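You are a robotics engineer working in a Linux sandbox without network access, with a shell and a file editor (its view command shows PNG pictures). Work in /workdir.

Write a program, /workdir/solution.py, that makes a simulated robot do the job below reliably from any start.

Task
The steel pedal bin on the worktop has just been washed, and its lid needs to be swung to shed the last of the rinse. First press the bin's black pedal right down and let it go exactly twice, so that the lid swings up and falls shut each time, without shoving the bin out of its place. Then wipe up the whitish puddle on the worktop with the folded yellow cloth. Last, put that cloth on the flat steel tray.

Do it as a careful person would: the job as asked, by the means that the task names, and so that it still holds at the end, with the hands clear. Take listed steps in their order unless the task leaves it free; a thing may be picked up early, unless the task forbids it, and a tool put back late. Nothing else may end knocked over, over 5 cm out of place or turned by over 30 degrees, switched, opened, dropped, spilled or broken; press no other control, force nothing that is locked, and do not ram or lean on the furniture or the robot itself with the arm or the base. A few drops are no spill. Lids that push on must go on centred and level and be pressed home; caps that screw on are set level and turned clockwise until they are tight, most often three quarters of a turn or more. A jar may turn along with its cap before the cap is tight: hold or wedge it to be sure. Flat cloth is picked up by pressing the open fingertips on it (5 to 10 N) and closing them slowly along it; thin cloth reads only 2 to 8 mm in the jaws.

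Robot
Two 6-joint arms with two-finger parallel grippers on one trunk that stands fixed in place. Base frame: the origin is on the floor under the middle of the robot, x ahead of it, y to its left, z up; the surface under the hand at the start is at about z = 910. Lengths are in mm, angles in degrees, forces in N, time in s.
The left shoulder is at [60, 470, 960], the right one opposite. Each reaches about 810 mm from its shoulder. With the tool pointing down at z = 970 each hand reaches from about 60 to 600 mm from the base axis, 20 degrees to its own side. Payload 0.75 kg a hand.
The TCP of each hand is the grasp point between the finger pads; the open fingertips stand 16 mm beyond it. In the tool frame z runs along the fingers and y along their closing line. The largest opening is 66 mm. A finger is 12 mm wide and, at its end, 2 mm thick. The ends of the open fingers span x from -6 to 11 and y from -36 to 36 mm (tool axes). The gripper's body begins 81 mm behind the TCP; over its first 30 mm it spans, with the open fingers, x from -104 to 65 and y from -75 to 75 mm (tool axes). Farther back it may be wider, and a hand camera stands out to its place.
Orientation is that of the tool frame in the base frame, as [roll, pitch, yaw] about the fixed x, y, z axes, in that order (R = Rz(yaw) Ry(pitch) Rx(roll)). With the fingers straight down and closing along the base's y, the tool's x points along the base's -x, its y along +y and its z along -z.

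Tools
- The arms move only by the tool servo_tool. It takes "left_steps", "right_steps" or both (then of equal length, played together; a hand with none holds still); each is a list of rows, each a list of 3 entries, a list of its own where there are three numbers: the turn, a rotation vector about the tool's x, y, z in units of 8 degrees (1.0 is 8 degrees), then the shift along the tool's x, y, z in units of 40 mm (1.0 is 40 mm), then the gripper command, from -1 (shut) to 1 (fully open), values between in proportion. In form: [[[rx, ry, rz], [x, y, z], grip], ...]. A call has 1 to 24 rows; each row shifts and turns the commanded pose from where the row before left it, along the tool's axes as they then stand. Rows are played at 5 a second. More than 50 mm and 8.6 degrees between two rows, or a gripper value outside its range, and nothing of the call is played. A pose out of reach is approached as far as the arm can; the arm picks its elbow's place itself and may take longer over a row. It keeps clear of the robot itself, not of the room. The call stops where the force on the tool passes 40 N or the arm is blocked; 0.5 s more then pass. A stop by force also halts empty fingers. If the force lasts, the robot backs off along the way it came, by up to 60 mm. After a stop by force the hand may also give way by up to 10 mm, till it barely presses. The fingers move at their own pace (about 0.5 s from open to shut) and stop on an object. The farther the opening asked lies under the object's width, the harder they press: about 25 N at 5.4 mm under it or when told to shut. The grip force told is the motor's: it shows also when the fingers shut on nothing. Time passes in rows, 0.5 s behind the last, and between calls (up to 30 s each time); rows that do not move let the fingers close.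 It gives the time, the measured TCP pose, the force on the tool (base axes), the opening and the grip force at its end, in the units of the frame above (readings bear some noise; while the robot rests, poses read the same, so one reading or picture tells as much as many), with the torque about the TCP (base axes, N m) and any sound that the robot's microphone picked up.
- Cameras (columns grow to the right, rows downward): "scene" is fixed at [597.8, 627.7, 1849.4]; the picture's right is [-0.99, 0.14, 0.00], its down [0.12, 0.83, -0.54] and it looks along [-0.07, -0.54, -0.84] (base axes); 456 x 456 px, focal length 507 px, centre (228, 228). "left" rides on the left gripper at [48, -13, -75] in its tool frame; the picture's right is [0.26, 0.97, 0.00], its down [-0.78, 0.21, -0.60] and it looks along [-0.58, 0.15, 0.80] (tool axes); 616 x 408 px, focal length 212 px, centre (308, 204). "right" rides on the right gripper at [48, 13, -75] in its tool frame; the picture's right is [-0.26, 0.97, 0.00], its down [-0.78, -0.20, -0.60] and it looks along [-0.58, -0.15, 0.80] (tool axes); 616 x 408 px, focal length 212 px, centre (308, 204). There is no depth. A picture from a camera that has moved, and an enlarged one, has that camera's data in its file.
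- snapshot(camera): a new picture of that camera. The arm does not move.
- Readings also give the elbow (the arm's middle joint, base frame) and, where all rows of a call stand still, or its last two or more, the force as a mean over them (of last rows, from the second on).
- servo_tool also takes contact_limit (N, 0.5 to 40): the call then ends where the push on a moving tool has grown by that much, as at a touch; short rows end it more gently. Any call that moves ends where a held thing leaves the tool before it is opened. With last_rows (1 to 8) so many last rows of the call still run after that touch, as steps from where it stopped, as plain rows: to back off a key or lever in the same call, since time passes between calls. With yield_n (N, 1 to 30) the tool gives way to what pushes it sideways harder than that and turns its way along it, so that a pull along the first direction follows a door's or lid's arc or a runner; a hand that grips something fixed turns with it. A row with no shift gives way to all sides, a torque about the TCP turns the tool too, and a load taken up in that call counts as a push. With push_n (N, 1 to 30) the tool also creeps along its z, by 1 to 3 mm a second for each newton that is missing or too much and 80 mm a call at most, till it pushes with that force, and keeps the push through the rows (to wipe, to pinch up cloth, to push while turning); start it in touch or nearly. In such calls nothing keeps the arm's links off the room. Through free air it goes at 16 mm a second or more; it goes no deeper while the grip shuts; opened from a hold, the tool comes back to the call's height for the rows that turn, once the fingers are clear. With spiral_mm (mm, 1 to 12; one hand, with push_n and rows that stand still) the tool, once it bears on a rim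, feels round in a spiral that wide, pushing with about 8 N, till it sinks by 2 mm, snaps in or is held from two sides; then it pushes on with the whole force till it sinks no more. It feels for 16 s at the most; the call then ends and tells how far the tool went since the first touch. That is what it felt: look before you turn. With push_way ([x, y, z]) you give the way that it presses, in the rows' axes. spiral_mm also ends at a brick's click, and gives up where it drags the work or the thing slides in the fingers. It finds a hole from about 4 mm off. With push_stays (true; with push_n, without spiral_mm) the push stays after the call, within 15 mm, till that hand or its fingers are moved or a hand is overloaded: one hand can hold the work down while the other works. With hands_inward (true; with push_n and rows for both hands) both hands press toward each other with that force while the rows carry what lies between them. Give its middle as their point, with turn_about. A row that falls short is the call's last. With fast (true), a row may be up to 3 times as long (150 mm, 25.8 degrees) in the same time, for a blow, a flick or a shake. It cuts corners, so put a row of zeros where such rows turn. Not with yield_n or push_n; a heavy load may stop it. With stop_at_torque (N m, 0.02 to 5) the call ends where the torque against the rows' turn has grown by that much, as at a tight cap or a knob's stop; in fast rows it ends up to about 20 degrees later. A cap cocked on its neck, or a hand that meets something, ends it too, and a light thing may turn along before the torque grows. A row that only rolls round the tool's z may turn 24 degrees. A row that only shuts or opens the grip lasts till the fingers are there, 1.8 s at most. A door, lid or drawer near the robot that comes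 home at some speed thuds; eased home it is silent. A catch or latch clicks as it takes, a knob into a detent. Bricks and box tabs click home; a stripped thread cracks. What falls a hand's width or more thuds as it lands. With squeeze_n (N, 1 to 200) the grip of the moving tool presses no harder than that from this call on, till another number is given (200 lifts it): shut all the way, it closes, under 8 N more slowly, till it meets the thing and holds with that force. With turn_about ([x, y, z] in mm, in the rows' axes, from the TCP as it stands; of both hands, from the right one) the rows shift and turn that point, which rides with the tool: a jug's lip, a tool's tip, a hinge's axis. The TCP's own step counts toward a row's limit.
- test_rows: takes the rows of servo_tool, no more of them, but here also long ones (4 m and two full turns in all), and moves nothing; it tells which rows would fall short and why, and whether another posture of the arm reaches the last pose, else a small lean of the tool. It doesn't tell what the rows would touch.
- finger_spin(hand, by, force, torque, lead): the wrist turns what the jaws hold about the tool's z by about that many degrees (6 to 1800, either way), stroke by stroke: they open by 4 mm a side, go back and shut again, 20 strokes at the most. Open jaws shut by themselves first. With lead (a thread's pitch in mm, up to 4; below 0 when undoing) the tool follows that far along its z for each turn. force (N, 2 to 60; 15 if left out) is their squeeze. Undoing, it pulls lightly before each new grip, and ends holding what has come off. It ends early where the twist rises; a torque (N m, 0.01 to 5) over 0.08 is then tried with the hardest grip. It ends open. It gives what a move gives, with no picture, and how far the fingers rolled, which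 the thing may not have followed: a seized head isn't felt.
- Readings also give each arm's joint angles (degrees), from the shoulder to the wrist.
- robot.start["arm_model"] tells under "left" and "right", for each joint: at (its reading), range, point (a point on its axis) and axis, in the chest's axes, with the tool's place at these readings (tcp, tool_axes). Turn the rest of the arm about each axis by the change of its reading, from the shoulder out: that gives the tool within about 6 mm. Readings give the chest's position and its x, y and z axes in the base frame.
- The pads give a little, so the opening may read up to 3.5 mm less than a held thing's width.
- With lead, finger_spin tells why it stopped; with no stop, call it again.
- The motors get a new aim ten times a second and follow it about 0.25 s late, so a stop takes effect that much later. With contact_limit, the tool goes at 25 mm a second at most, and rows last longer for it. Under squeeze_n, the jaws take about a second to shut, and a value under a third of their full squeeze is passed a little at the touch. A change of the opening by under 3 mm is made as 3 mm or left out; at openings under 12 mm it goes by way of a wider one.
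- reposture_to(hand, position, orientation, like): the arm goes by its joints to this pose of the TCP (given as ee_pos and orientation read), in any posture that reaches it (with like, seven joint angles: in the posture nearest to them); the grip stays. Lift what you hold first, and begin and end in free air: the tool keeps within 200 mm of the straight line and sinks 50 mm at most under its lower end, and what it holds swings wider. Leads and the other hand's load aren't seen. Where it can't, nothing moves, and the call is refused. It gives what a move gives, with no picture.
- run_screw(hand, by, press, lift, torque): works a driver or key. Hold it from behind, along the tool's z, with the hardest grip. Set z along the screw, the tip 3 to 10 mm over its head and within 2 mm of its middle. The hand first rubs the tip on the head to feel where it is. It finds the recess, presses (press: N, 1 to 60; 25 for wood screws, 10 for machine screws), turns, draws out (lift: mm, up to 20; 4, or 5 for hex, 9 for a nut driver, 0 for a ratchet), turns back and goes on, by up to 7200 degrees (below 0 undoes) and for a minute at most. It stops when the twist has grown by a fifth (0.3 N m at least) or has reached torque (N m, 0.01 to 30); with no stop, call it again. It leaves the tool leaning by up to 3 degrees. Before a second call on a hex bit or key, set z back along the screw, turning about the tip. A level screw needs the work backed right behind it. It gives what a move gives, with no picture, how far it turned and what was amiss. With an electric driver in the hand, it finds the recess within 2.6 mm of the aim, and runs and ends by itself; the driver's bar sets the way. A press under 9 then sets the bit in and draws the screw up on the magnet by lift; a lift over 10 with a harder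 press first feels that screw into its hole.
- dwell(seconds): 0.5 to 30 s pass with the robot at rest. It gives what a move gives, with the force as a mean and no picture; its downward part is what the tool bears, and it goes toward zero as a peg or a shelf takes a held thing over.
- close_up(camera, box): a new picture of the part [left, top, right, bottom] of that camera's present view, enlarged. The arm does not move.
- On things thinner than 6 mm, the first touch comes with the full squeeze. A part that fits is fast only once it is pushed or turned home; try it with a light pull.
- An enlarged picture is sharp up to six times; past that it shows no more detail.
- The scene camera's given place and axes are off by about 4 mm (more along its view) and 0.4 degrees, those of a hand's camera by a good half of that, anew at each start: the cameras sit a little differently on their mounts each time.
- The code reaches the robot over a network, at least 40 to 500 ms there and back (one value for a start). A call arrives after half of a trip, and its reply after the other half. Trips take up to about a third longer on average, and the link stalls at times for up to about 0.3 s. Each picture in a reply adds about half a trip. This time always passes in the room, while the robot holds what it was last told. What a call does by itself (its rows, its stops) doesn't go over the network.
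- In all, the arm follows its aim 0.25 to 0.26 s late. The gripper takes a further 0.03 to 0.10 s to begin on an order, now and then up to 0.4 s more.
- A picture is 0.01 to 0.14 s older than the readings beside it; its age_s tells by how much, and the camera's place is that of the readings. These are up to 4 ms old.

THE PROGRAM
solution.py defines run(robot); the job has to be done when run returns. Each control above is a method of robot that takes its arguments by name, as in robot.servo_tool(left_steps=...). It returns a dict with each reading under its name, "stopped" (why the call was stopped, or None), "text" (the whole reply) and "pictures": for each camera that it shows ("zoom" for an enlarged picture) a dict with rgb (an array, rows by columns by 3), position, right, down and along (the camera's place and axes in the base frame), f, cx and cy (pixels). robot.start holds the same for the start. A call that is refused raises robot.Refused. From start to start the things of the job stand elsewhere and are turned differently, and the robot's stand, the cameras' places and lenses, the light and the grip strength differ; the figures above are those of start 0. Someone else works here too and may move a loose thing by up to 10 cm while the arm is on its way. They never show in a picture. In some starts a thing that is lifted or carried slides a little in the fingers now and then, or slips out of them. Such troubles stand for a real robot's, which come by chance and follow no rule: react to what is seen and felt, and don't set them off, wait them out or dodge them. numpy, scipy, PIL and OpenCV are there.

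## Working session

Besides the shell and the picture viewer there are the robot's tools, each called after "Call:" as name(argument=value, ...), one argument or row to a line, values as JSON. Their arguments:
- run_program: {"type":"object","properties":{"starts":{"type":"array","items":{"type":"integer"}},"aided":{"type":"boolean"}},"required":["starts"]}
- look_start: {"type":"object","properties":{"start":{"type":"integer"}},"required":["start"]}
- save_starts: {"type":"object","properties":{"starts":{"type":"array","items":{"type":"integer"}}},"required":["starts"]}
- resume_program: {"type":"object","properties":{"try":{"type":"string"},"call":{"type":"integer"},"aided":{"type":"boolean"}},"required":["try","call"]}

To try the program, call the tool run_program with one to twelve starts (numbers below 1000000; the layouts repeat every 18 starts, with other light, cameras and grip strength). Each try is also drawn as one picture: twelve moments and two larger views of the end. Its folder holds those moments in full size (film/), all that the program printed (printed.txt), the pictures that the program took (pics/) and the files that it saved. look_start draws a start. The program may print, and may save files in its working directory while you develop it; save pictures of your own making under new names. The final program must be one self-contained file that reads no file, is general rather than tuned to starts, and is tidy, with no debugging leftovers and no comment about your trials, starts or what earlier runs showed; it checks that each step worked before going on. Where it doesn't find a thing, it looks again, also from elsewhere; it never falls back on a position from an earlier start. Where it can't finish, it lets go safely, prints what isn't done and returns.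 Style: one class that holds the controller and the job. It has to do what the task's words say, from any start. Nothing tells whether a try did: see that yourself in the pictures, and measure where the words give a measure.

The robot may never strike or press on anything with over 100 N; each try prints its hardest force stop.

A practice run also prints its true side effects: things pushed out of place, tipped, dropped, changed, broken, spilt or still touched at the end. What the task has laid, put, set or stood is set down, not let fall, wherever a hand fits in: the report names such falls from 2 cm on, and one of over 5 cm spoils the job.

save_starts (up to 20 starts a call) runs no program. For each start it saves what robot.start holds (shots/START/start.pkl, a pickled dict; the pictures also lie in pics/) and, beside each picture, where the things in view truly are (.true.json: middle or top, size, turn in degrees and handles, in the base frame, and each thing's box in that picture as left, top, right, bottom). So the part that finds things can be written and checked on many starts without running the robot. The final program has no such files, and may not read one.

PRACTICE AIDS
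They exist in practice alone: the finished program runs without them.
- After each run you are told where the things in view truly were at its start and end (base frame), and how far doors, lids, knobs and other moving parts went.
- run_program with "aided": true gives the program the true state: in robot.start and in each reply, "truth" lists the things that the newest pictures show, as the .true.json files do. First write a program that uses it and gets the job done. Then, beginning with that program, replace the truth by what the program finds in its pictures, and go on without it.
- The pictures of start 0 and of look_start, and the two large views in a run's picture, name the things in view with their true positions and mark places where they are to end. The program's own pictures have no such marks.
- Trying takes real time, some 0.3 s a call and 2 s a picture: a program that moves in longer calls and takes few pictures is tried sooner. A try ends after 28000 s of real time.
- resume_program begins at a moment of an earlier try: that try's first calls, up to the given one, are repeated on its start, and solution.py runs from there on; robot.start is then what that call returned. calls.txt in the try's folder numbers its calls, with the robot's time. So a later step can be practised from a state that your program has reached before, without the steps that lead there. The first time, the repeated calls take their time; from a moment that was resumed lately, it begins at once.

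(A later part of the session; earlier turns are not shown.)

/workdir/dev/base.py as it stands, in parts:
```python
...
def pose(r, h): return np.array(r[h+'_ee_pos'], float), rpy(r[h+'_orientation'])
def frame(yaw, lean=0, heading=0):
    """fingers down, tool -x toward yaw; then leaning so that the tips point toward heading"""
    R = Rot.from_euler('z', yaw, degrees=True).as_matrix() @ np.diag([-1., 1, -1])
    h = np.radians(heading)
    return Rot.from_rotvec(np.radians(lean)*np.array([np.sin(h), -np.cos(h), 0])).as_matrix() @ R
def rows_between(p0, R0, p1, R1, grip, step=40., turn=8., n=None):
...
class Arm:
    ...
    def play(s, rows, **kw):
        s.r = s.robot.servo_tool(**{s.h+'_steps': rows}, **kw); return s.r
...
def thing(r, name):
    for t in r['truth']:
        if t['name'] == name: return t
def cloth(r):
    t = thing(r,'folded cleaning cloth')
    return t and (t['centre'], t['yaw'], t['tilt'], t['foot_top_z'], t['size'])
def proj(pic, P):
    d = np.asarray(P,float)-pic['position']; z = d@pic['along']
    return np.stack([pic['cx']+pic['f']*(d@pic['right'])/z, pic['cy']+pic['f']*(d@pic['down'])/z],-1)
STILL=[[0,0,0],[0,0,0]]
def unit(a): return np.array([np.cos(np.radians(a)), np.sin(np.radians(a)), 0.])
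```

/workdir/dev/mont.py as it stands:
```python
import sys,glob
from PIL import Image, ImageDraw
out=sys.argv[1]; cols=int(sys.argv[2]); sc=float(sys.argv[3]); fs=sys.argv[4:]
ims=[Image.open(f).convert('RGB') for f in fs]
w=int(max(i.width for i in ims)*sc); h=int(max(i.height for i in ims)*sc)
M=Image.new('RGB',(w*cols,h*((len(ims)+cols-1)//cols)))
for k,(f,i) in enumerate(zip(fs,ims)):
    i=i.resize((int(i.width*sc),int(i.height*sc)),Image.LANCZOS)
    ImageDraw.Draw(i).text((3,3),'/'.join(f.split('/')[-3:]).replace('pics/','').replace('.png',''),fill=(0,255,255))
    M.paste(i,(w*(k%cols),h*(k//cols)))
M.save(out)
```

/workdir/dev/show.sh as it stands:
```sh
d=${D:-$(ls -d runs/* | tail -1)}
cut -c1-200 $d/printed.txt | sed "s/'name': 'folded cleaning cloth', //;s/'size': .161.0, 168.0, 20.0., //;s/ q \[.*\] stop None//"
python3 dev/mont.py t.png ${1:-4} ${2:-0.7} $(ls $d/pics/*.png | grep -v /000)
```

```bash
cd /workdir; sh dev/show.sh 5 0.6
```

```text
go [ 300. -450. 1130.] t 2.0 [303.4, -451.9, 1126.6] [-179.5, -0.5, 180.0] F [9.9, -0.1, 3.6] w 66.1 0.1
go [ 440.  -60. 1050.] t 5.3 [439.5, -63.7, 1042.7] [-179.7, 43.3, -90.4] F [-14.1, -9.8, -4.3] w 66.1 0.0
go [440.  20. 955.] t 6.9 [438.6, 13.6, 945.2] [179.9, 43.1, -90.2] F [-13.9, -13.3, 0.1] w 66.1 0.1
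([476.0, 196.0, 920.0], -168.0, 0, [909.0, 931.0], [161.0, 168.0, 20.0])
===== -27 0 5
go [ 448.9  190.2 1000. ] t 10.1 [446.8, 189.9, 1002.3] [177.7, 0.1, 102.2] F [-9.4, 6.0, -0.1] w 66.1 0.1
go [448.9 190.2 952. ] t 11.6 [449.6, 188.2, 959.8] [177.1, 0.9, 101.8] F [3.7, -2.7, 7.6] w 66.1 0.1
push t 14.3 [450.3, 187.6, 949.5] [176.9, 1.1, 101.8] F [0.0, -1.0, 7.4] w 65.7 0.1
[ 0.04 -0.    0.06]
([476.0, 196.0, 921.0], -168.0, 0, [909.0, 932.0], [161.0, 168.0, 20.0])
pinch t 16.9 [449.6, 187.3, 948.4] [177.0, 1.2, 101.8] F [4.1, -3.6, 15.8] w 44.8 0.7
([484.0, 196.0, 920.0], -168.0, 0, [909.0, 931.0], [161.0, 168.0, 20.0])
pinch t 19.7 [449.5, 186.7, 947.7] [177.0, 1.2, 102.0] F [-3.0, 0.3, 9.8] w 22.4 0.5
([493.0, 197.0, 920.0], -168.0, 0, [909.0, 931.0], [161.0, 168.0, 20.0])
pinch t 23.1 [450.1, 187.5, 946.6] [176.8, 1.2, 101.8] F [7.4, -5.8, 14.8] w 0.0 17.6
([505.0, 198.0, 921.0], -169.0, 0, [909.0, 932.0], [161.0, 168.0, 20.0])
go [ 450.1  187.5 1046.6] t 26.1 [448.2, 190.4, 1022.7] [178.5, -0.9, 101.9] F [-5.8, 3.2, -9.3] w 0.0 17.6
([505.0, 199.0, 920.0], -169.0, 0, [909.0, 931.0], [161.0, 168.0, 20.0])
===== -13 0 5
go [ 491.6  196.4 1000. ] t 27.5 [489.4, 196.0, 1015.4] [177.3, 0.4, 101.2] F [-21.7, 14.1, -9.3] w 65.7 0.1
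go [491.6 196.4 952. ] t 29.0 [492.2, 194.6, 972.3] [177.0, 0.7, 100.9] F [4.3, -3.3, 7.3] w 65.7 0.1
push t 31.7 [493.3, 194.5, 949.1] [176.7, 1.0, 100.9] F [9.5, -5.4, 17.0] w 66.1 0.7
[0.54 0.28 0.  ]
([505.0, 199.0, 920.0], -169.0, 0, [909.0, 932.0], [161.0, 168.0, 20.0])
pinch t 34.5 [491.8, 193.4, 948.2] [177.2, 1.1, 100.7] F [0.9, -2.4, 15.9] w 44.8 1.3
([511.0, 198.0, 920.0], -170.0, 0, [909.0, 931.0], [161.0, 168.0, 20.0])
pinch t 37.2 [492.2, 192.5, 947.6] [177.0, 1.2, 100.6] F [-1.7, -1.1, 10.4] w 23.2 1.4
([519.0, 196.0, 920.0], -175.0, 0, [909.0, 931.0], [161.0, 168.0, 20.0])
pinch t 40.6 [492.6, 193.4, 946.4] [176.9, 1.1, 100.8] F [9.3, -7.1, 19.2] w 0.0 16.5
([526.0, 194.0, 920.0], -179.0, 0, [909.0, 931.0], [161.0, 168.0, 20.0])
go [ 492.6  193.4 1046.4] t 43.9 [490.6, 195.8, 1032.7] [177.6, 0.2, 100.9] F [-23.5, 15.3, -11.4] w 0.0 16.9
([526.0, 195.0, 920.0], -179.0, 0, [909.0, 931.0], [161.0, 168.0, 20.0])
===== 0 0 4
go [ 525.3  195.  1000. ] t 45.3 [524.2, 195.4, 1000.7] [178.0, 0.2, 91.3] F [-26.4, 15.0, -9.7] w 65.7 0.1
go [525.3 195.  952. ] t 46.8 [527.5, 194.3, 948.6] [178.1, 0.2, 91.1] F [21.3, -12.7, 13.2] w 65.7 0.6
push t 49.5 [527.5, 194.3, 948.7] [177.9, 0.3, 91.1] F [11.5, -7.8, 7.9] w 65.7 0.0
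[0.27 0.19 0.02]
([526.0, 195.0, 920.0], -179.0, 0, [909.0, 931.0], [161.0, 168.0, 20.0])
pinch t 52.1 [526.9, 193.5, 948.2] [177.2, 0.6, 91.0] F [17.8, -11.0, 17.1] w 44.5 1.0
([530.0, 194.0, 920.0], -179.0, 0, [909.0, 931.0], [161.0, 168.0, 20.0])
pinch t 54.8 [526.6, 193.2, 947.3] [177.2, 0.7, 90.9] F [-10.7, 5.1, 2.5] w 22.4 0.9
([532.0, 194.0, 920.0], -179.0, 0, [909.0, 931.0], [161.0, 168.0, 20.0])
pinch t 58.3 [527.2, 192.9, 946.5] [176.9, 0.9, 90.8] F [18.3, -12.4, 16.4] w 0.0 17.9
([535.0, 193.0, 920.0], -179.0, 0, [909.0, 931.0], [161.0, 168.0, 20.0])
go [ 527.2  192.9 1046.5] t 61.3 [524.8, 194.8, 1040.8] [177.5, 0.6, 90.9] F [-27.0, 15.5, -11.6] w 0.0 17.2
([534.0, 193.0, 920.0], -179.0, 0, [909.0, 931.0], [161.0, 168.0, 20.0])
===== -54 18 8
go [ 474.4  192.  1000. ] t 63.0 [477.7, 192.1, 986.9] [161.2, -0.4, 91.4] F [17.1, -12.6, 2.2] w 65.7 0.0
go [474.4 192.  944.8] t 64.5 [476.7, 191.9, 952.1] [159.2, 0.8, 91.1] F [3.3, -2.0, 6.0] w 65.7 0.0
push t 67.2 [477.8, 191.3, 937.3] [158.9, 0.7, 90.8] F [0.1, -2.2, 13.5] w 65.7 0.0
[ 0.41 -0.05  0.12]
([534.0, 193.0, 920.0], -179.0, 0, [909.0, 931.0], [161.0, 168.0, 20.0])
pinch t 74.7 [477.6, 189.2, 934.1] [158.1, 1.2, 91.1] F [1.4, -3.4, 13.2] w 48.3 9.3
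([539.0, 191.0, 920.0], -178.0, 0, [909.0, 931.0], [161.0, 168.0, 20.0])
pinch t 106.0 [477.4, 189.3, 934.2] [158.0, 1.3, 91.1] F [-1.6, -1.5, 10.3] w 47.5 20.3
([539.0, 191.0, 920.0], -178.0, 0, [909.0, 931.0], [161.0, 168.0, 20.0])
pinch t 137.5 [477.3, 189.3, 934.3] [158.0, 1.4, 91.1] F [-3.3, 0.9, 11.2] w 47.1 19.3
([539.0, 191.0, 920.0], -178.0, 0, [909.0, 931.0], [161.0, 168.0, 20.0])
go [ 477.3  189.3 1034.3] t 140.5 [474.9, 191.6, 1002.8] [161.5, -1.1, 90.9] F [-0.2, 0.5, -10.6] w 19.8 21.9
([540.0, 192.0, 958.0], -180.0, 37, [907.0, 1009.0], [161.0, 168.0, 20.0])
```

View /workdir/t.png

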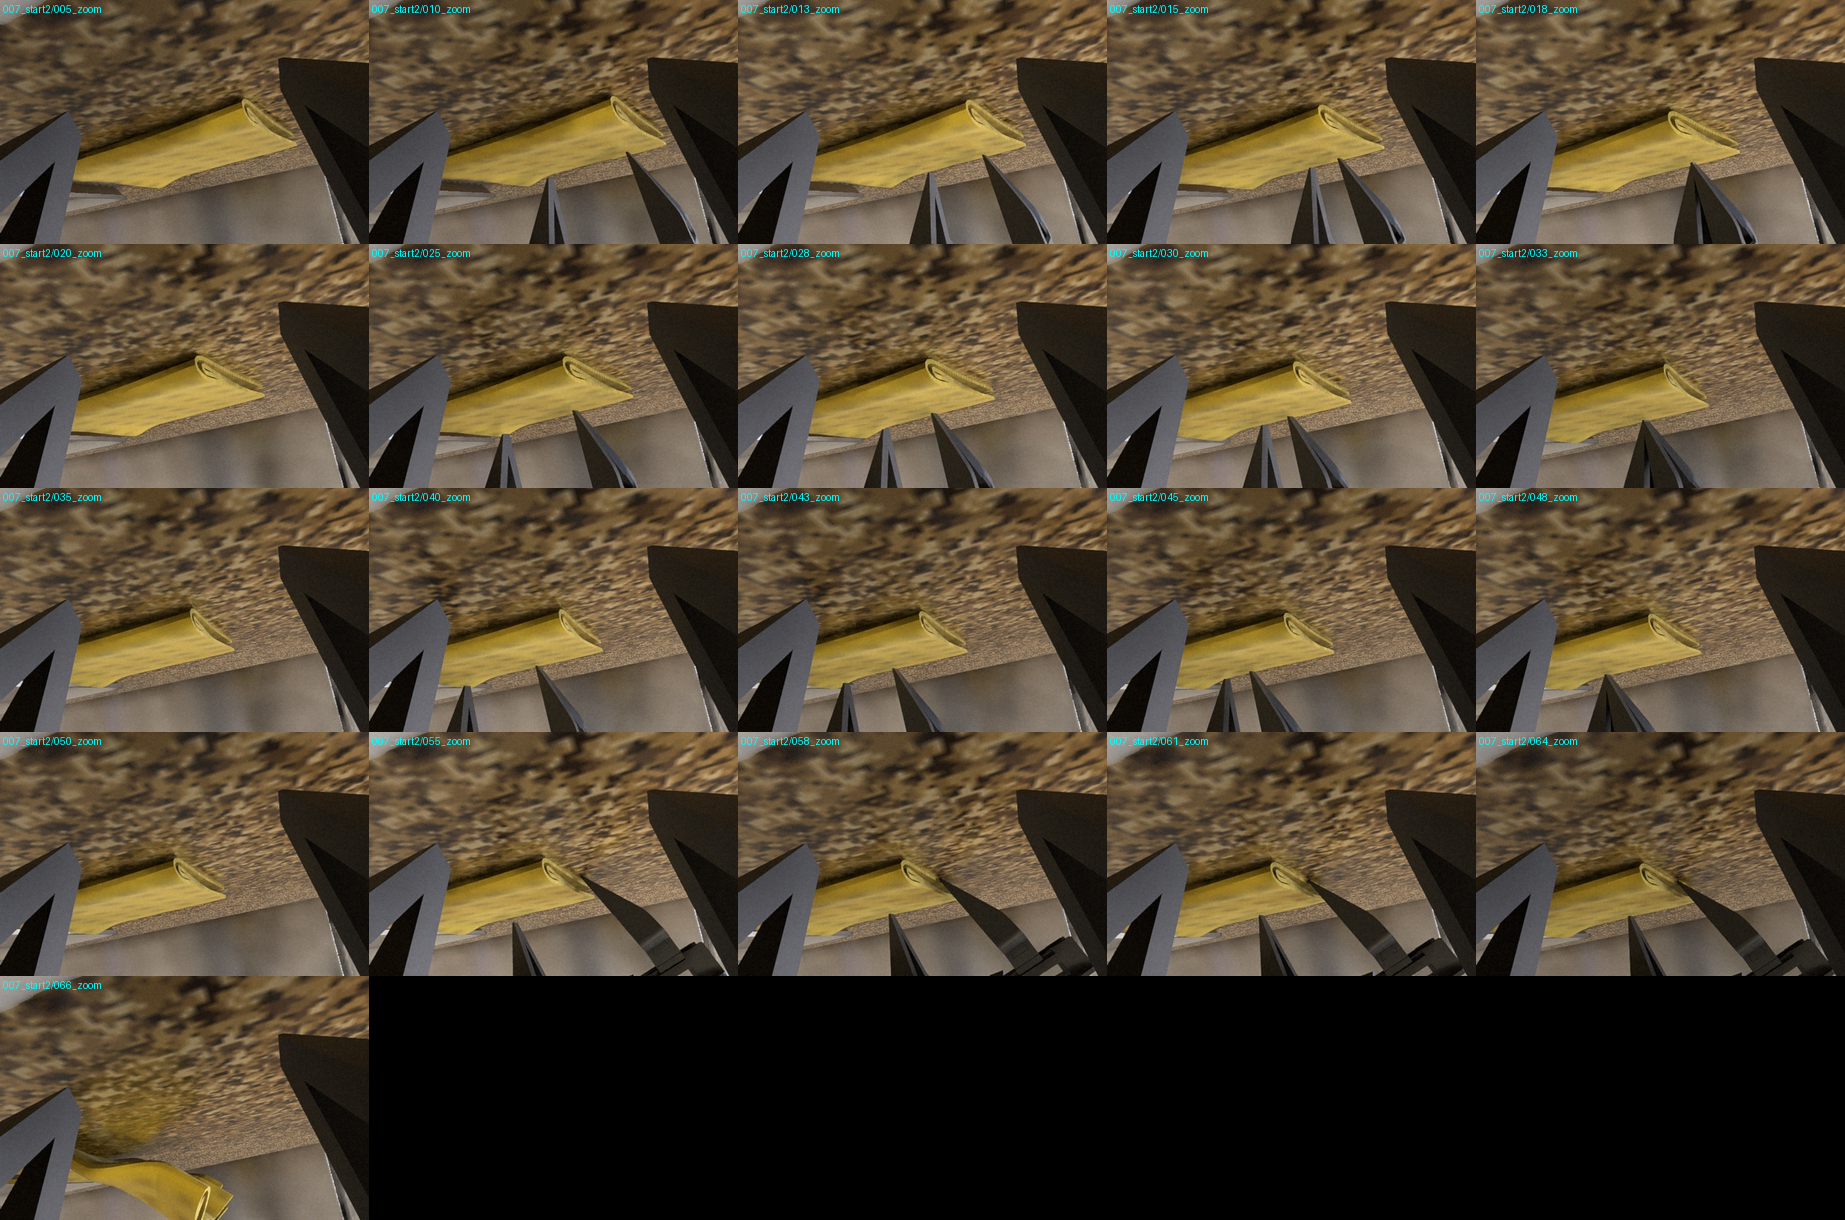

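View /workdir/runs/007_start2/film.png

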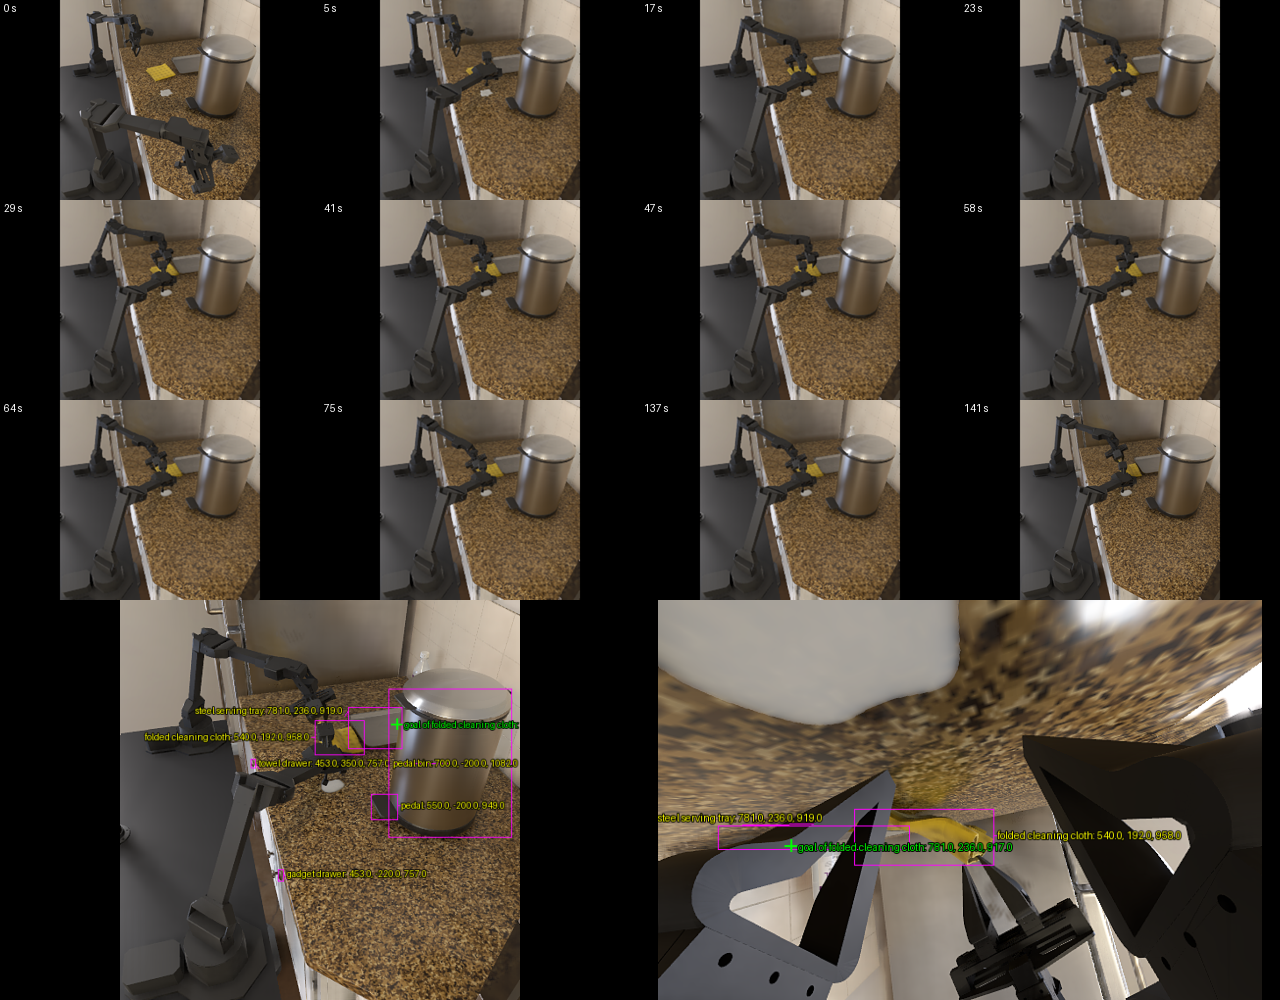

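```bash
cd /workdir; cat > dev/rect.py <<'EOF'
import pickle,json,numpy as np,cv2,sys
sys.path.insert(0,'dev')
from base import *
def load(i): return pickle.load(open(f'shots/{i}/start.pkl','rb'))
def truth(i):
    T={}
    for c in ['scene','left','right']:
        for t in json.load(open(f'shots/{i}/pics/000_{c}.true.json'))['things']: T[t['name']]=t
    return T
def rect(pic,z=910,x0=150,x1=1050,y0=-500,y1=700,s=3.):
    X,Y=np.meshgrid(np.arange(x1,x0,-s),np.arange(y1,y0,-s),indexing='ij')
    uv=proj(pic,np.stack([X,Y,np.full_like(X,z)],-1)).astype(np.float32)
    return cv2.remap(pic['rgb'],uv[...,0]-.5,uv[...,1]-.5,cv2.INTER_LINEAR)
if __name__=='__main__':
    ims=[]
    for i in range(18):
        s=load(i); im=rect(s['pictures']['scene'])
        for x in range(200,1050,100): cv2.line(im,(0,int((1050-x)/3)),(8,int((1050-x)/3)),(0,255,255))
        for y in range(-400,700,100): cv2.line(im,(int((700-y)/3),292),(int((700-y)/3),300),(0,255,255) if y else (255,0,0))
        cv2.putText(im,str(i),(12,20),0,.7,(0,255,255),2)
        ims.append(im)
    ims+= [ims[0]*0]*2
    cv2.imwrite('t.png',np.vstack([np.hstack(ims[k:k+4]) for k in range(0,20,4)])[...,::-1])
EOF
python3 dev/rect.py
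```

```text
(no output)
```

View /workdir/t.png

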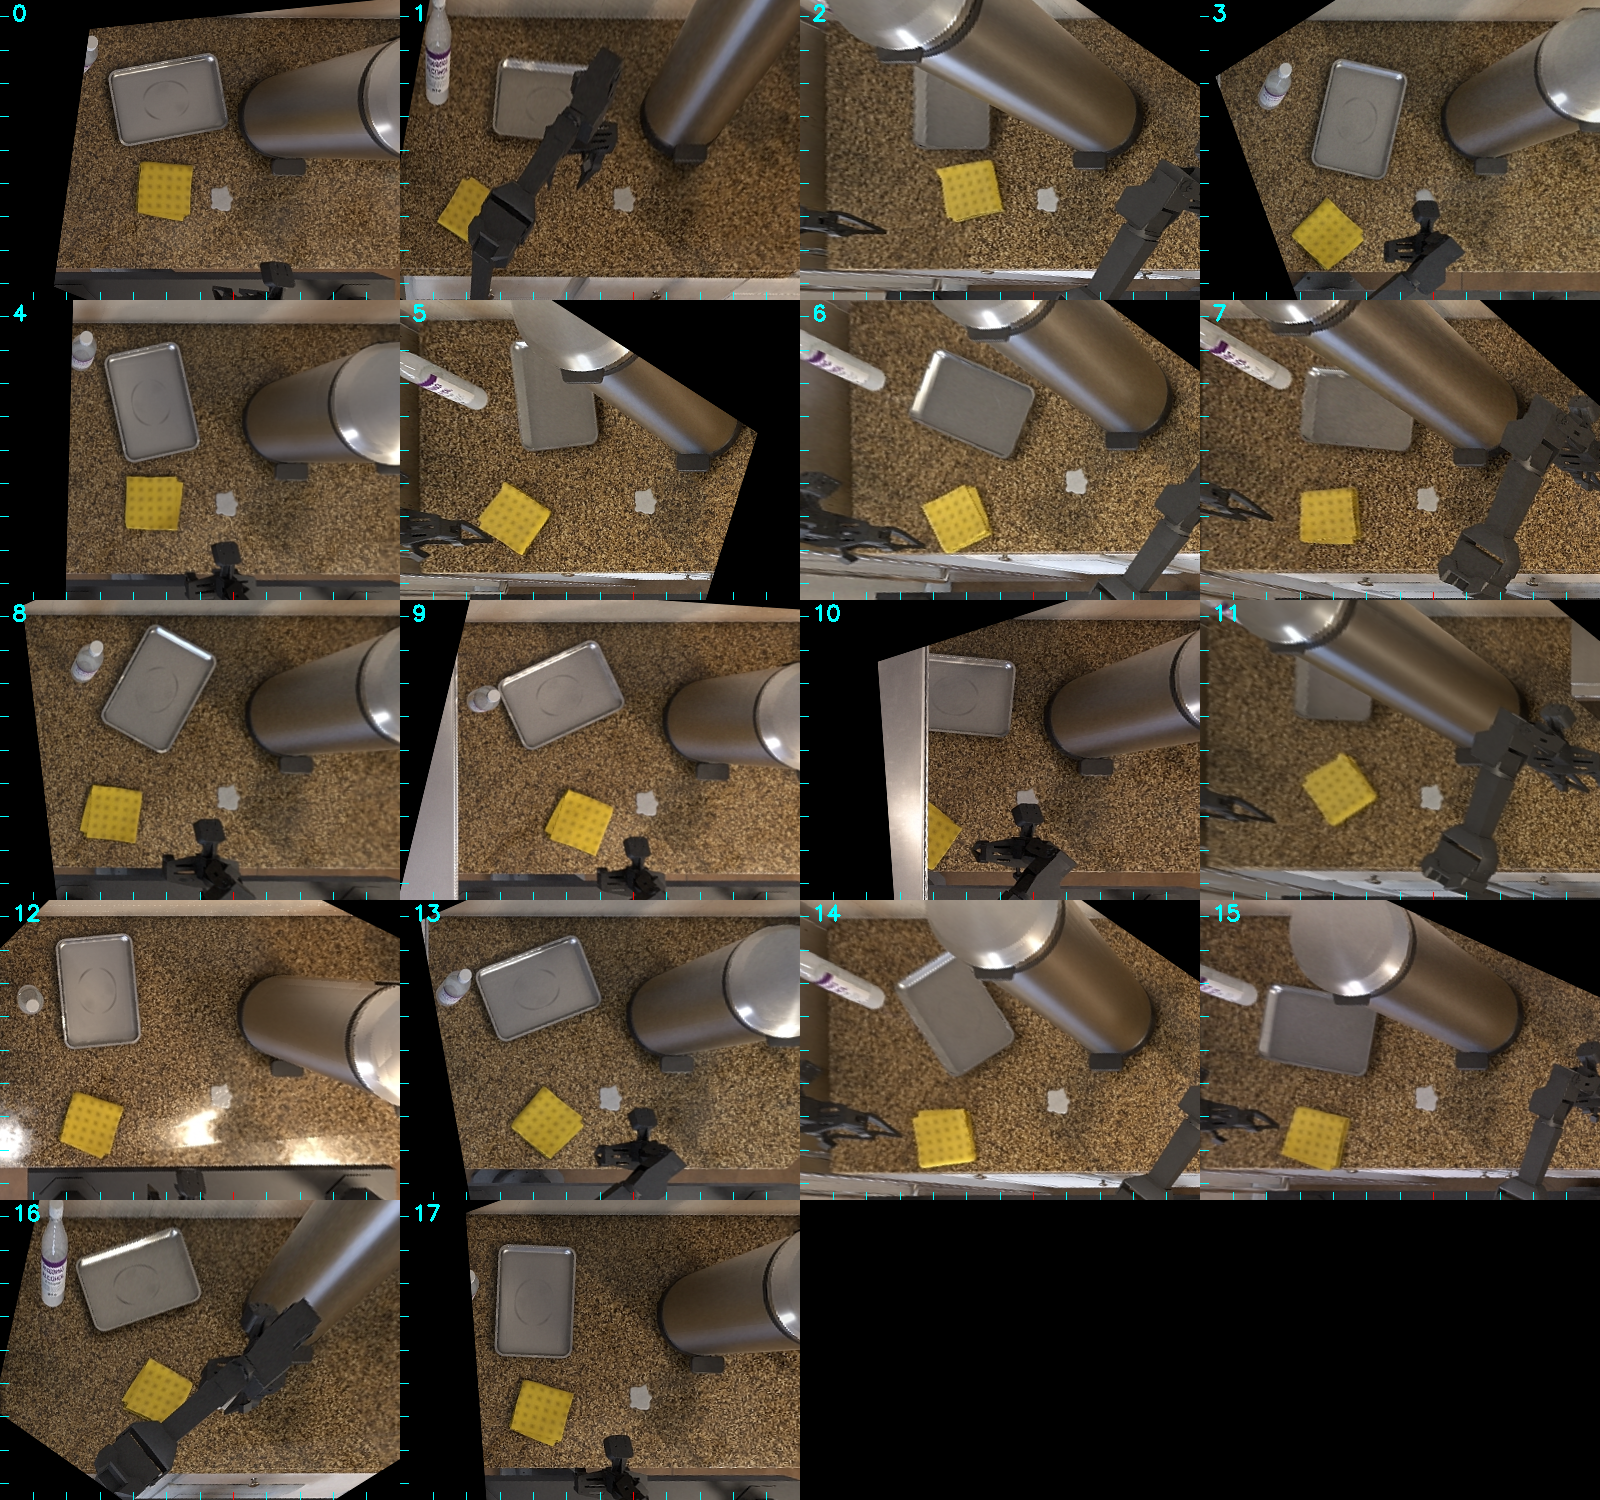

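```bash
cd /workdir; cat >> dev/base.py <<'EOF'
class Hand(Arm):
    def now(s): return pose(s.r, s.h)
    def tip(s):
        p,R = s.now(); return p+16*R[:,2]
    def to(s, tip, R=None, step=40, tol=None, tag='to', quiet=False, **kw):
        tip=np.array(tip,float)
        for k in range(3):
            p0,R0 = s.now(); R = R0 if R is None else R
            rows = rows_between(p0,R0,tip-16*R[:,2],R,s.grip,step)
            for i in range(0,len(rows),24): r = s.play(rows[i:i+24], **kw)
            if tol is None or np.linalg.norm(s.tip()-tip)<tol: break
        if not quiet: s.say(f'{tag} {tip.round()}')
        return r
    def by(s, d, step=20, tag='by', **kw):
        p0,R0 = s.now()
        r = s.play(rows_between(p0,R0,p0+np.array(d,float),R0,s.grip,step), **kw); s.say(f'{tag} {np.round(d)}'); return r
    def down(s): return (s.now()[1].T@[0,0,-1]).tolist()
    def say(s, tag):
        r=s.r; h=s.h
        extra = [l for l in r['text'].split('\n') if not l.startswith(('left', 'right', 'chest', 't:'))]
        print(tag,'| t',r['t'],'tip',s.tip().round(1),r[h+'_orientation'],'F',r[h+'_force'],'w',r[h+'_gripper_width'],r[h+'_gripper_force'],(cloth(r) or [None])[:4] if 'truth' in r else '',extra or '')
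np.set_printoptions(suppress=True, linewidth=200)
EOF
cat dev/base.py > solution.py; cat >> solution.py <<'EOF'
def run(robot):
    L = Hand(robot,'left'); A = Hand(robot,'right')
    r = robot.start
    def view():
        robot.snapshot(camera='left')
        c=np.array(thing(L.r,'folded cleaning cloth')['centre'])
        u,v=proj(robot.start['pictures']['scene'],c+[0,0,40]); u=int(np.clip(u,70,386)); v=int(np.clip(v,70,386))
        robot.close_up(camera='scene',box=[u-70,v-70,u+70,v+70])
    for (k, th, g) in [(0,28,12),(1,28,12)]:
        cl = thing(r,'folded cleaning cloth'); print('=====',k,th,g)
        c = np.array(cl['centre'])
        rad = np.degrees(np.arctan2(c[1]-470,c[0]-60))
        h = (cl['yaw']+90*k-rad+90)%180-90+rad
        half = [80.5,84][k]
        R = frame(h+90, th, h)
        mid = c+unit(h)*(-half-g+33*np.cos(np.radians(th)))
        L.grip=1
        L.to([mid[0],mid[1],1020],R)
        L.to([mid[0],mid[1],955],R,tol=3)
        kw = dict(push_n=6, push_way=L.down())
        L.play([STILL+[1]]*10, **kw); L.say('push')
        robot.snapshot(camera='left')
        L.play([STILL+[float(x)] for x in [.8,.6,.4,.2]], **kw); L.say('close')
        L.grip=-1
        L.play([STILL+[-1]]); L.say('shut')
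        robot.snapshot(camera='left')
        for dz in (25,25,30):
            L.by([0,0,dz]+unit(h)*dz*0.2,step=8); robot.snapshot(camera='left')
        L.to([c[0]-30,c[1],1090],frame(h+90,45,h),step=20); view()
        t=c-unit(h)*55
        L.to([t[0],t[1],1000],step=15); view()
        L.to([t[0],t[1],945],step=10); view()
        L.grip=0.2
        L.play([STILL+[float(x)] for x in [-.3,-.1,.1,.2]]); L.say('open'); view()
        L.by(-unit(h)*50,step=10); view()
        r=L.by([0,0,100]); 
EOF
```

```text
(no output)
```

Call:
run_program(
  starts=[4],
  aided=true,
)

```text
start 4: the program ran to its end; ended at 80 s after 61 calls; force stops 0; side effects: spare rag was laid on the spill, not wiped over it; picture: runs/008_start4/film.png
truly, at the start (base frame, mm): pedal middle [550.0, -150.0, 949.0], turned to -0.0 degrees (shut 0.0, open 6.0); folded cleaning cloth middle [455.0, 241.0, 920.0], turned -2.0 degrees; steel serving tray middle [756.0, 249.0, 919.0], turned -77.0 degrees; microwave door middle [528.0, -913.0, 1064.0], turned to 0.0 degrees (shut 0.0, open 100.0); cutlery drawer middle [553.0, -776.0, 757.0], slid to 0.0 (shut 0.0, open 360.0)
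truly, at the end (base frame, mm): pedal middle [550.0, -150.0, 949.0], turned to -0.0 degrees (shut 0.0, open 6.0); folded cleaning cloth middle [488.0, 217.0, 920.0], turned 3.0 degrees; steel serving tray middle [756.0, 249.0, 919.0], turned -77.0 degrees; microwave door middle [528.0, -913.0, 1064.0], turned to 0.0 degrees (shut 0.0, open 100.0); cutlery drawer middle [553.0, -776.0, 757.0], slid to 0.0 (shut 0.0, open 360.0); rubbing alcohol bottle middle [885.0, 460.0, 1009.0], turned -95.0 degrees; rubbing alcohol bottle cap middle [885.0, 460.0, 1103.0], turned -95.0 degrees
truly, parts that move: pedal turns from 0 (shut) to 6 (open) degrees: -0 at the start, -0 to -0 on the way, -0 at the end; microwave door turns from 0 (shut) to 100 (open) degrees: 0 at the start, 0 to 0 on the way, 0 at the end; cutlery drawer slides from 0 (shut) to 360 (open) mm: 0 at the start, 0 to 0 on the way, 0 at the end
2.6 241.4 965. ] [-134.9, 2.3, -94.7] F [11.1, -7.4, 1.6] w 40.0 0.1 ([485.0, 243.0, 920.0], -1.0, 0, [909.0, 931.0]) 
by [  0   0 100] | t 38.4 tip [ 389.8  248.  1058.1] [-135.4, 0.2, -92.2] F [0.2, 0.1, -8.8] w 40.0 0.0 ([485.0, 243.0, 920.0], -1.0, 0, [909.0, 931.0]) 
===== 1 28 12
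to [ 486.  310. 1020.] | t 41.6 tip [ 483.5  309.2 1031.7] [-150.7, 0.5, 179.6] F [-16.3, 1.3, -7.1] w 66.0 0.1 ([485.0, 243.0, 920.0], -1.0, 0, [909.0, 931.0]) 
to [486. 310. 955.] | t 44.8 tip [485.1 310.5 947.7] [-152.3, -0.6, 179.0] F [0.2, -0.6, -3.3] w 66.0 0.0 ([485.0, 243.0, 920.0], -1.0, 0, [909.0, 931.0]) 
push | t 47.6 tip [486.6 309.9 931.9] [-152.0, 0.7, 179.1] F [5.9, 2.4, 14.6] w 65.7 0.0 ([485.0, 243.0, 920.0], -1.0, 0, [909.0, 931.0]) 
close | t 49.6 tip [486.4 308.1 930.1] [-151.5, 0.7, 179.5] F [-4.3, 2.4, 6.1] w 40.0 2.0 ([485.0, 243.0, 920.0], -1.0, 0, [909.0, 931.0]) 
shut | t 55.4 tip [487.3 307.7 931.5] [-151.1, 1.0, 179.4] F [0.2, 2.1, 9.9] w 35.6 33.0 ([486.0, 241.0, 921.0], -1.0, 0, [909.0, 933.0]) 
by [-0. -5. 25.] | t 57.5 tip [485.2 305.8 942.2] [-151.8, -0.5, 179.3] F [-7.1, 1.6, 0.2] w 24.8 33.3 ([487.0, 236.0, 927.0], 1.0, 0, [909.0, 945.0]) 
by [-0. -5. 25.] | t 60.1 tip [483.4 299.1 959. ] [-152.1, -1.6, 179.2] F [-2.8, -0.2, -2.1] w 0.0 25.4 ([488.0, 217.0, 920.0], 3.0, 0, [909.0, 931.0]) ['stopped in row 4 (left hand): the held thing left the tool; the commanded pose is now the measured one']
by [-0. -6. 30.] | t 62.2 tip [483.  294.8 978. ] [-152.1, -3.0, 179.3] F [-3.5, 0.7, -8.1] w 0.0 25.1 ([488.0, 217.0, 920.0], 3.0, 0, [909.0, 931.0]) 
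to [ 455.  243. 1090.] | t 64.8 tip [ 455.2  243.9 1087.6] [-135.7, 0.1, 179.0] F [5.3, 0.3, -3.8] w 0.0 25.0 ([488.0, 217.0, 920.0], 3.0, 0, [909.0, 931.0]) 
to [ 486.  298. 1000.] | t 68.0 tip [ 483.7  293.9 1020.2] [-135.0, 2.3, 178.8] F [2.8, 1.0, 5.8] w 0.0 25.6 ([488.0, 217.0, 920.0], 3.0, 0, [909.0, 931.0]) 
to [486. 298. 945.] | t 71.3 tip [487.5 296.8 945. ] [-135.0, 2.3, 178.8] F [3.8, -0.8, 6.1] w 0.0 25.2 ([488.0, 217.0, 920.0], 3.0, 0, [909.0, 931.0]) 
open | t 74.0 tip [487.4 297.3 943.5] [-135.0, 2.0, 178.9] F [-2.0, 0.5, 2.4] w 40.0 0.0 ([488.0, 217.0, 920.0], 3.0, 0, [909.0, 931.0]) 
by [ 1. 50. -0.] | t 76.7 tip [488.2 345.8 942.7] [-135.0, 2.0, 179.2] F [-2.3, -2.2, 2.8] w 40.0 0.0 ([488.0, 217.0, 920.0], 3.0, 0, [909.0, 931.0]) 
by [  0   0 100] | t 79.5 tip [ 488.6  348.1 1025.4] [-134.8, -0.3, 179.0] F [0.2, -1.1, -8.0] w 40.0 0.1 ([488.0, 217.0, 920.0], 3.0, 0, [909.0, 931.0])
```

```bash
cd /workdir; sh dev/show.sh 6 0.5
```

```text
===== 0 28 12
to [ 392.  243. 1020.] | t 3.2 tip [ 391.8  242.2 1017.3] [-152.5, 0.0, -92.2] F [8.0, -8.4, 5.1] w 66.0 0.1 ([455.0, 241.0, 920.0], -2.0, 0, [909.0, 931.0]) 
to [392. 243. 955.] | t 5.4 tip [392.4 244.  954.6] [-151.7, -0.1, -91.8] F [1.2, -1.7, 6.3] w 66.0 0.1 ([455.0, 241.0, 920.0], -2.0, 0, [909.0, 931.0]) 
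push | t 8.2 tip [392.3 243.8 923.4] [-151.8, 0.0, -91.9] F [1.9, -2.1, 9.2] w 66.0 0.0 ([455.0, 241.0, 920.0], -2.0, 0, [909.0, 931.0]) 
close | t 10.5 tip [391.6 243.3 917.2] [-152.1, 0.0, -91.9] F [-0.9, -2.0, 6.0] w 39.7 0.1 ([456.0, 241.0, 920.0], -2.0, 0, [909.0, 931.0]) 
shut | t 16.3 tip [392.6 243.5 917.6] [-151.6, 0.1, -91.8] F [-0.1, -0.6, 7.0] w 30.1 33.5 ([460.0, 241.0, 921.0], -2.0, 0, [909.0, 933.0]) 
by [ 5. -0. 25.] | t 18.5 tip [393.8 245.3 927.2] [-153.2, 1.3, -92.1] F [-0.3, 0.0, -5.9] w 23.6 32.6 ([464.0, 243.0, 927.0], -3.0, 1, [904.0, 949.0]) 
by [ 5. -0. 25.] | t 20.6 tip [395.9 245.8 938.1] [-153.4, 1.3, -92.0] F [0.6, 0.5, 0.3] w 0.0 25.7 ([485.0, 243.0, 920.0], -1.0, 0, [909.0, 931.0]) ['stopped in row 3 (left hand): the held thing left
by [ 6. -0. 30.] | t 22.7 tip [399.7 245.3 956.3] [-154.5, 2.1, -92.4] F [-0.6, 0.0, -9.7] w 0.0 26.0 ([485.0, 243.0, 920.0], -1.0, 0, [909.0, 931.0]) 
to [ 425.  241. 1090.] | t 25.4 tip [ 424.7  242.8 1090.1] [-135.4, -0.2, -91.6] F [1.9, 0.8, -8.6] w 0.0 25.9 ([485.0, 243.0, 920.0], -1.0, 0, [909.0, 931.0]) 
to [ 400.  243. 1000.] | t 28.4 tip [ 403.2  244.2 1014.4] [-133.6, -1.2, -91.5] F [3.0, -3.5, 4.9] w 0.0 25.2 ([485.0, 243.0, 920.0], -1.0, 0, [909.0, 931.0]) 
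to [400. 243. 945.] | t 31.0 tip [401.4 240.9 973.4] [-133.8, 1.2, -94.3] F [-0.5, -1.4, 8.2] w 0.0 25.6 ([485.0, 243.0, 920.0], -1.0, 0, [909.0, 931.0]) 
open | t 33.7 tip [401.4 240.8 971.5] [-133.8, 1.3, -94.5] F [-0.8, 4.4, 3.8] w 40.0 0.1 ([485.0, 243.0, 920.0], -1.0, 0, [909.0, 931.0]) 
by [-50.   2.  -0.] | t 35.8 tip [392.6 241.4 965. ] [-134.9, 2.3, -94.7] F [11.1, -7.4, 1.6] w 40.0 0.1 ([485.0, 243.0, 920.0], -1.0, 0, [909.0, 931.0]) 
by [  0   0 100] | t 38.4 tip [ 389.8  248.  1058.1] [-135.4, 0.2, -92.2] F [0.2, 0.1, -8.8] w 40.0 0.0 ([485.0, 243.0, 920.0], -1.0, 0, [909.0, 931.0]) 
===== 1 28 12
to [ 486.  310. 1020.] | t 41.6 tip [ 483.5  309.2 1031.7] [-150.7, 0.5, 179.6] F [-16.3, 1.3, -7.1] w 66.0 0.1 ([485.0, 243.0, 920.0], -1.0, 0, [909.0, 931.0]) 
to [486. 310. 955.] | t 44.8 tip [485.1 310.5 947.7] [-152.3, -0.6, 179.0] F [0.2, -0.6, -3.3] w 66.0 0.0 ([485.0, 243.0, 920.0], -1.0, 0, [909.0, 931.0]) 
push | t 47.6 tip [486.6 309.9 931.9] [-152.0, 0.7, 179.1] F [5.9, 2.4, 14.6] w 65.7 0.0 ([485.0, 243.0, 920.0], -1.0, 0, [909.0, 931.0]) 
close | t 49.6 tip [486.4 308.1 930.1] [-151.5, 0.7, 179.5] F [-4.3, 2.4, 6.1] w 40.0 2.0 ([485.0, 243.0, 920.0], -1.0, 0, [909.0, 931.0]) 
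shut | t 55.4 tip [487.3 307.7 931.5] [-151.1, 1.0, 179.4] F [0.2, 2.1, 9.9] w 35.6 33.0 ([486.0, 241.0, 921.0], -1.0, 0, [909.0, 933.0]) 
by [-0. -5. 25.] | t 57.5 tip [485.2 305.8 942.2] [-151.8, -0.5, 179.3] F [-7.1, 1.6, 0.2] w 24.8 33.3 ([487.0, 236.0, 927.0], 1.0, 0, [909.0, 945.0]) 
by [-0. -5. 25.] | t 60.1 tip [483.4 299.1 959. ] [-152.1, -1.6, 179.2] F [-2.8, -0.2, -2.1] w 0.0 25.4 ([488.0, 217.0, 920.0], 3.0, 0, [909.0, 931.0]) ['stopped in row 4 (left hand): the held thing l
by [-0. -6. 30.] | t 62.2 tip [483.  294.8 978. ] [-152.1, -3.0, 179.3] F [-3.5, 0.7, -8.1] w 0.0 25.1 ([488.0, 217.0, 920.0], 3.0, 0, [909.0, 931.0]) 
to [ 455.  243. 1090.] | t 64.8 tip [ 455.2  243.9 1087.6] [-135.7, 0.1, 179.0] F [5.3, 0.3, -3.8] w 0.0 25.0 ([488.0, 217.0, 920.0], 3.0, 0, [909.0, 931.0]) 
to [ 486.  298. 1000.] | t 68.0 tip [ 483.7  293.9 1020.2] [-135.0, 2.3, 178.8] F [2.8, 1.0, 5.8] w 0.0 25.6 ([488.0, 217.0, 920.0], 3.0, 0, [909.0, 931.0]) 
to [486. 298. 945.] | t 71.3 tip [487.5 296.8 945. ] [-135.0, 2.3, 178.8] F [3.8, -0.8, 6.1] w 0.0 25.2 ([488.0, 217.0, 920.0], 3.0, 0, [909.0, 931.0]) 
open | t 74.0 tip [487.4 297.3 943.5] [-135.0, 2.0, 178.9] F [-2.0, 0.5, 2.4] w 40.0 0.0 ([488.0, 217.0, 920.0], 3.0, 0, [909.0, 931.0]) 
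by [ 1. 50. -0.] | t 76.7 tip [488.2 345.8 942.7] [-135.0, 2.0, 179.2] F [-2.3, -2.2, 2.8] w 40.0 0.0 ([488.0, 217.0, 920.0], 3.0, 0, [909.0, 931.0]) 
by [  0   0 100] | t 79.5 tip [ 488.6  348.1 1025.4] [-134.8, -0.3, 179.0] F [0.2, -1.1, -8.0] w 40.0 0.1 ([488.0, 217.0, 920.0], 3.0, 0, [909.0, 931.0]) 
```

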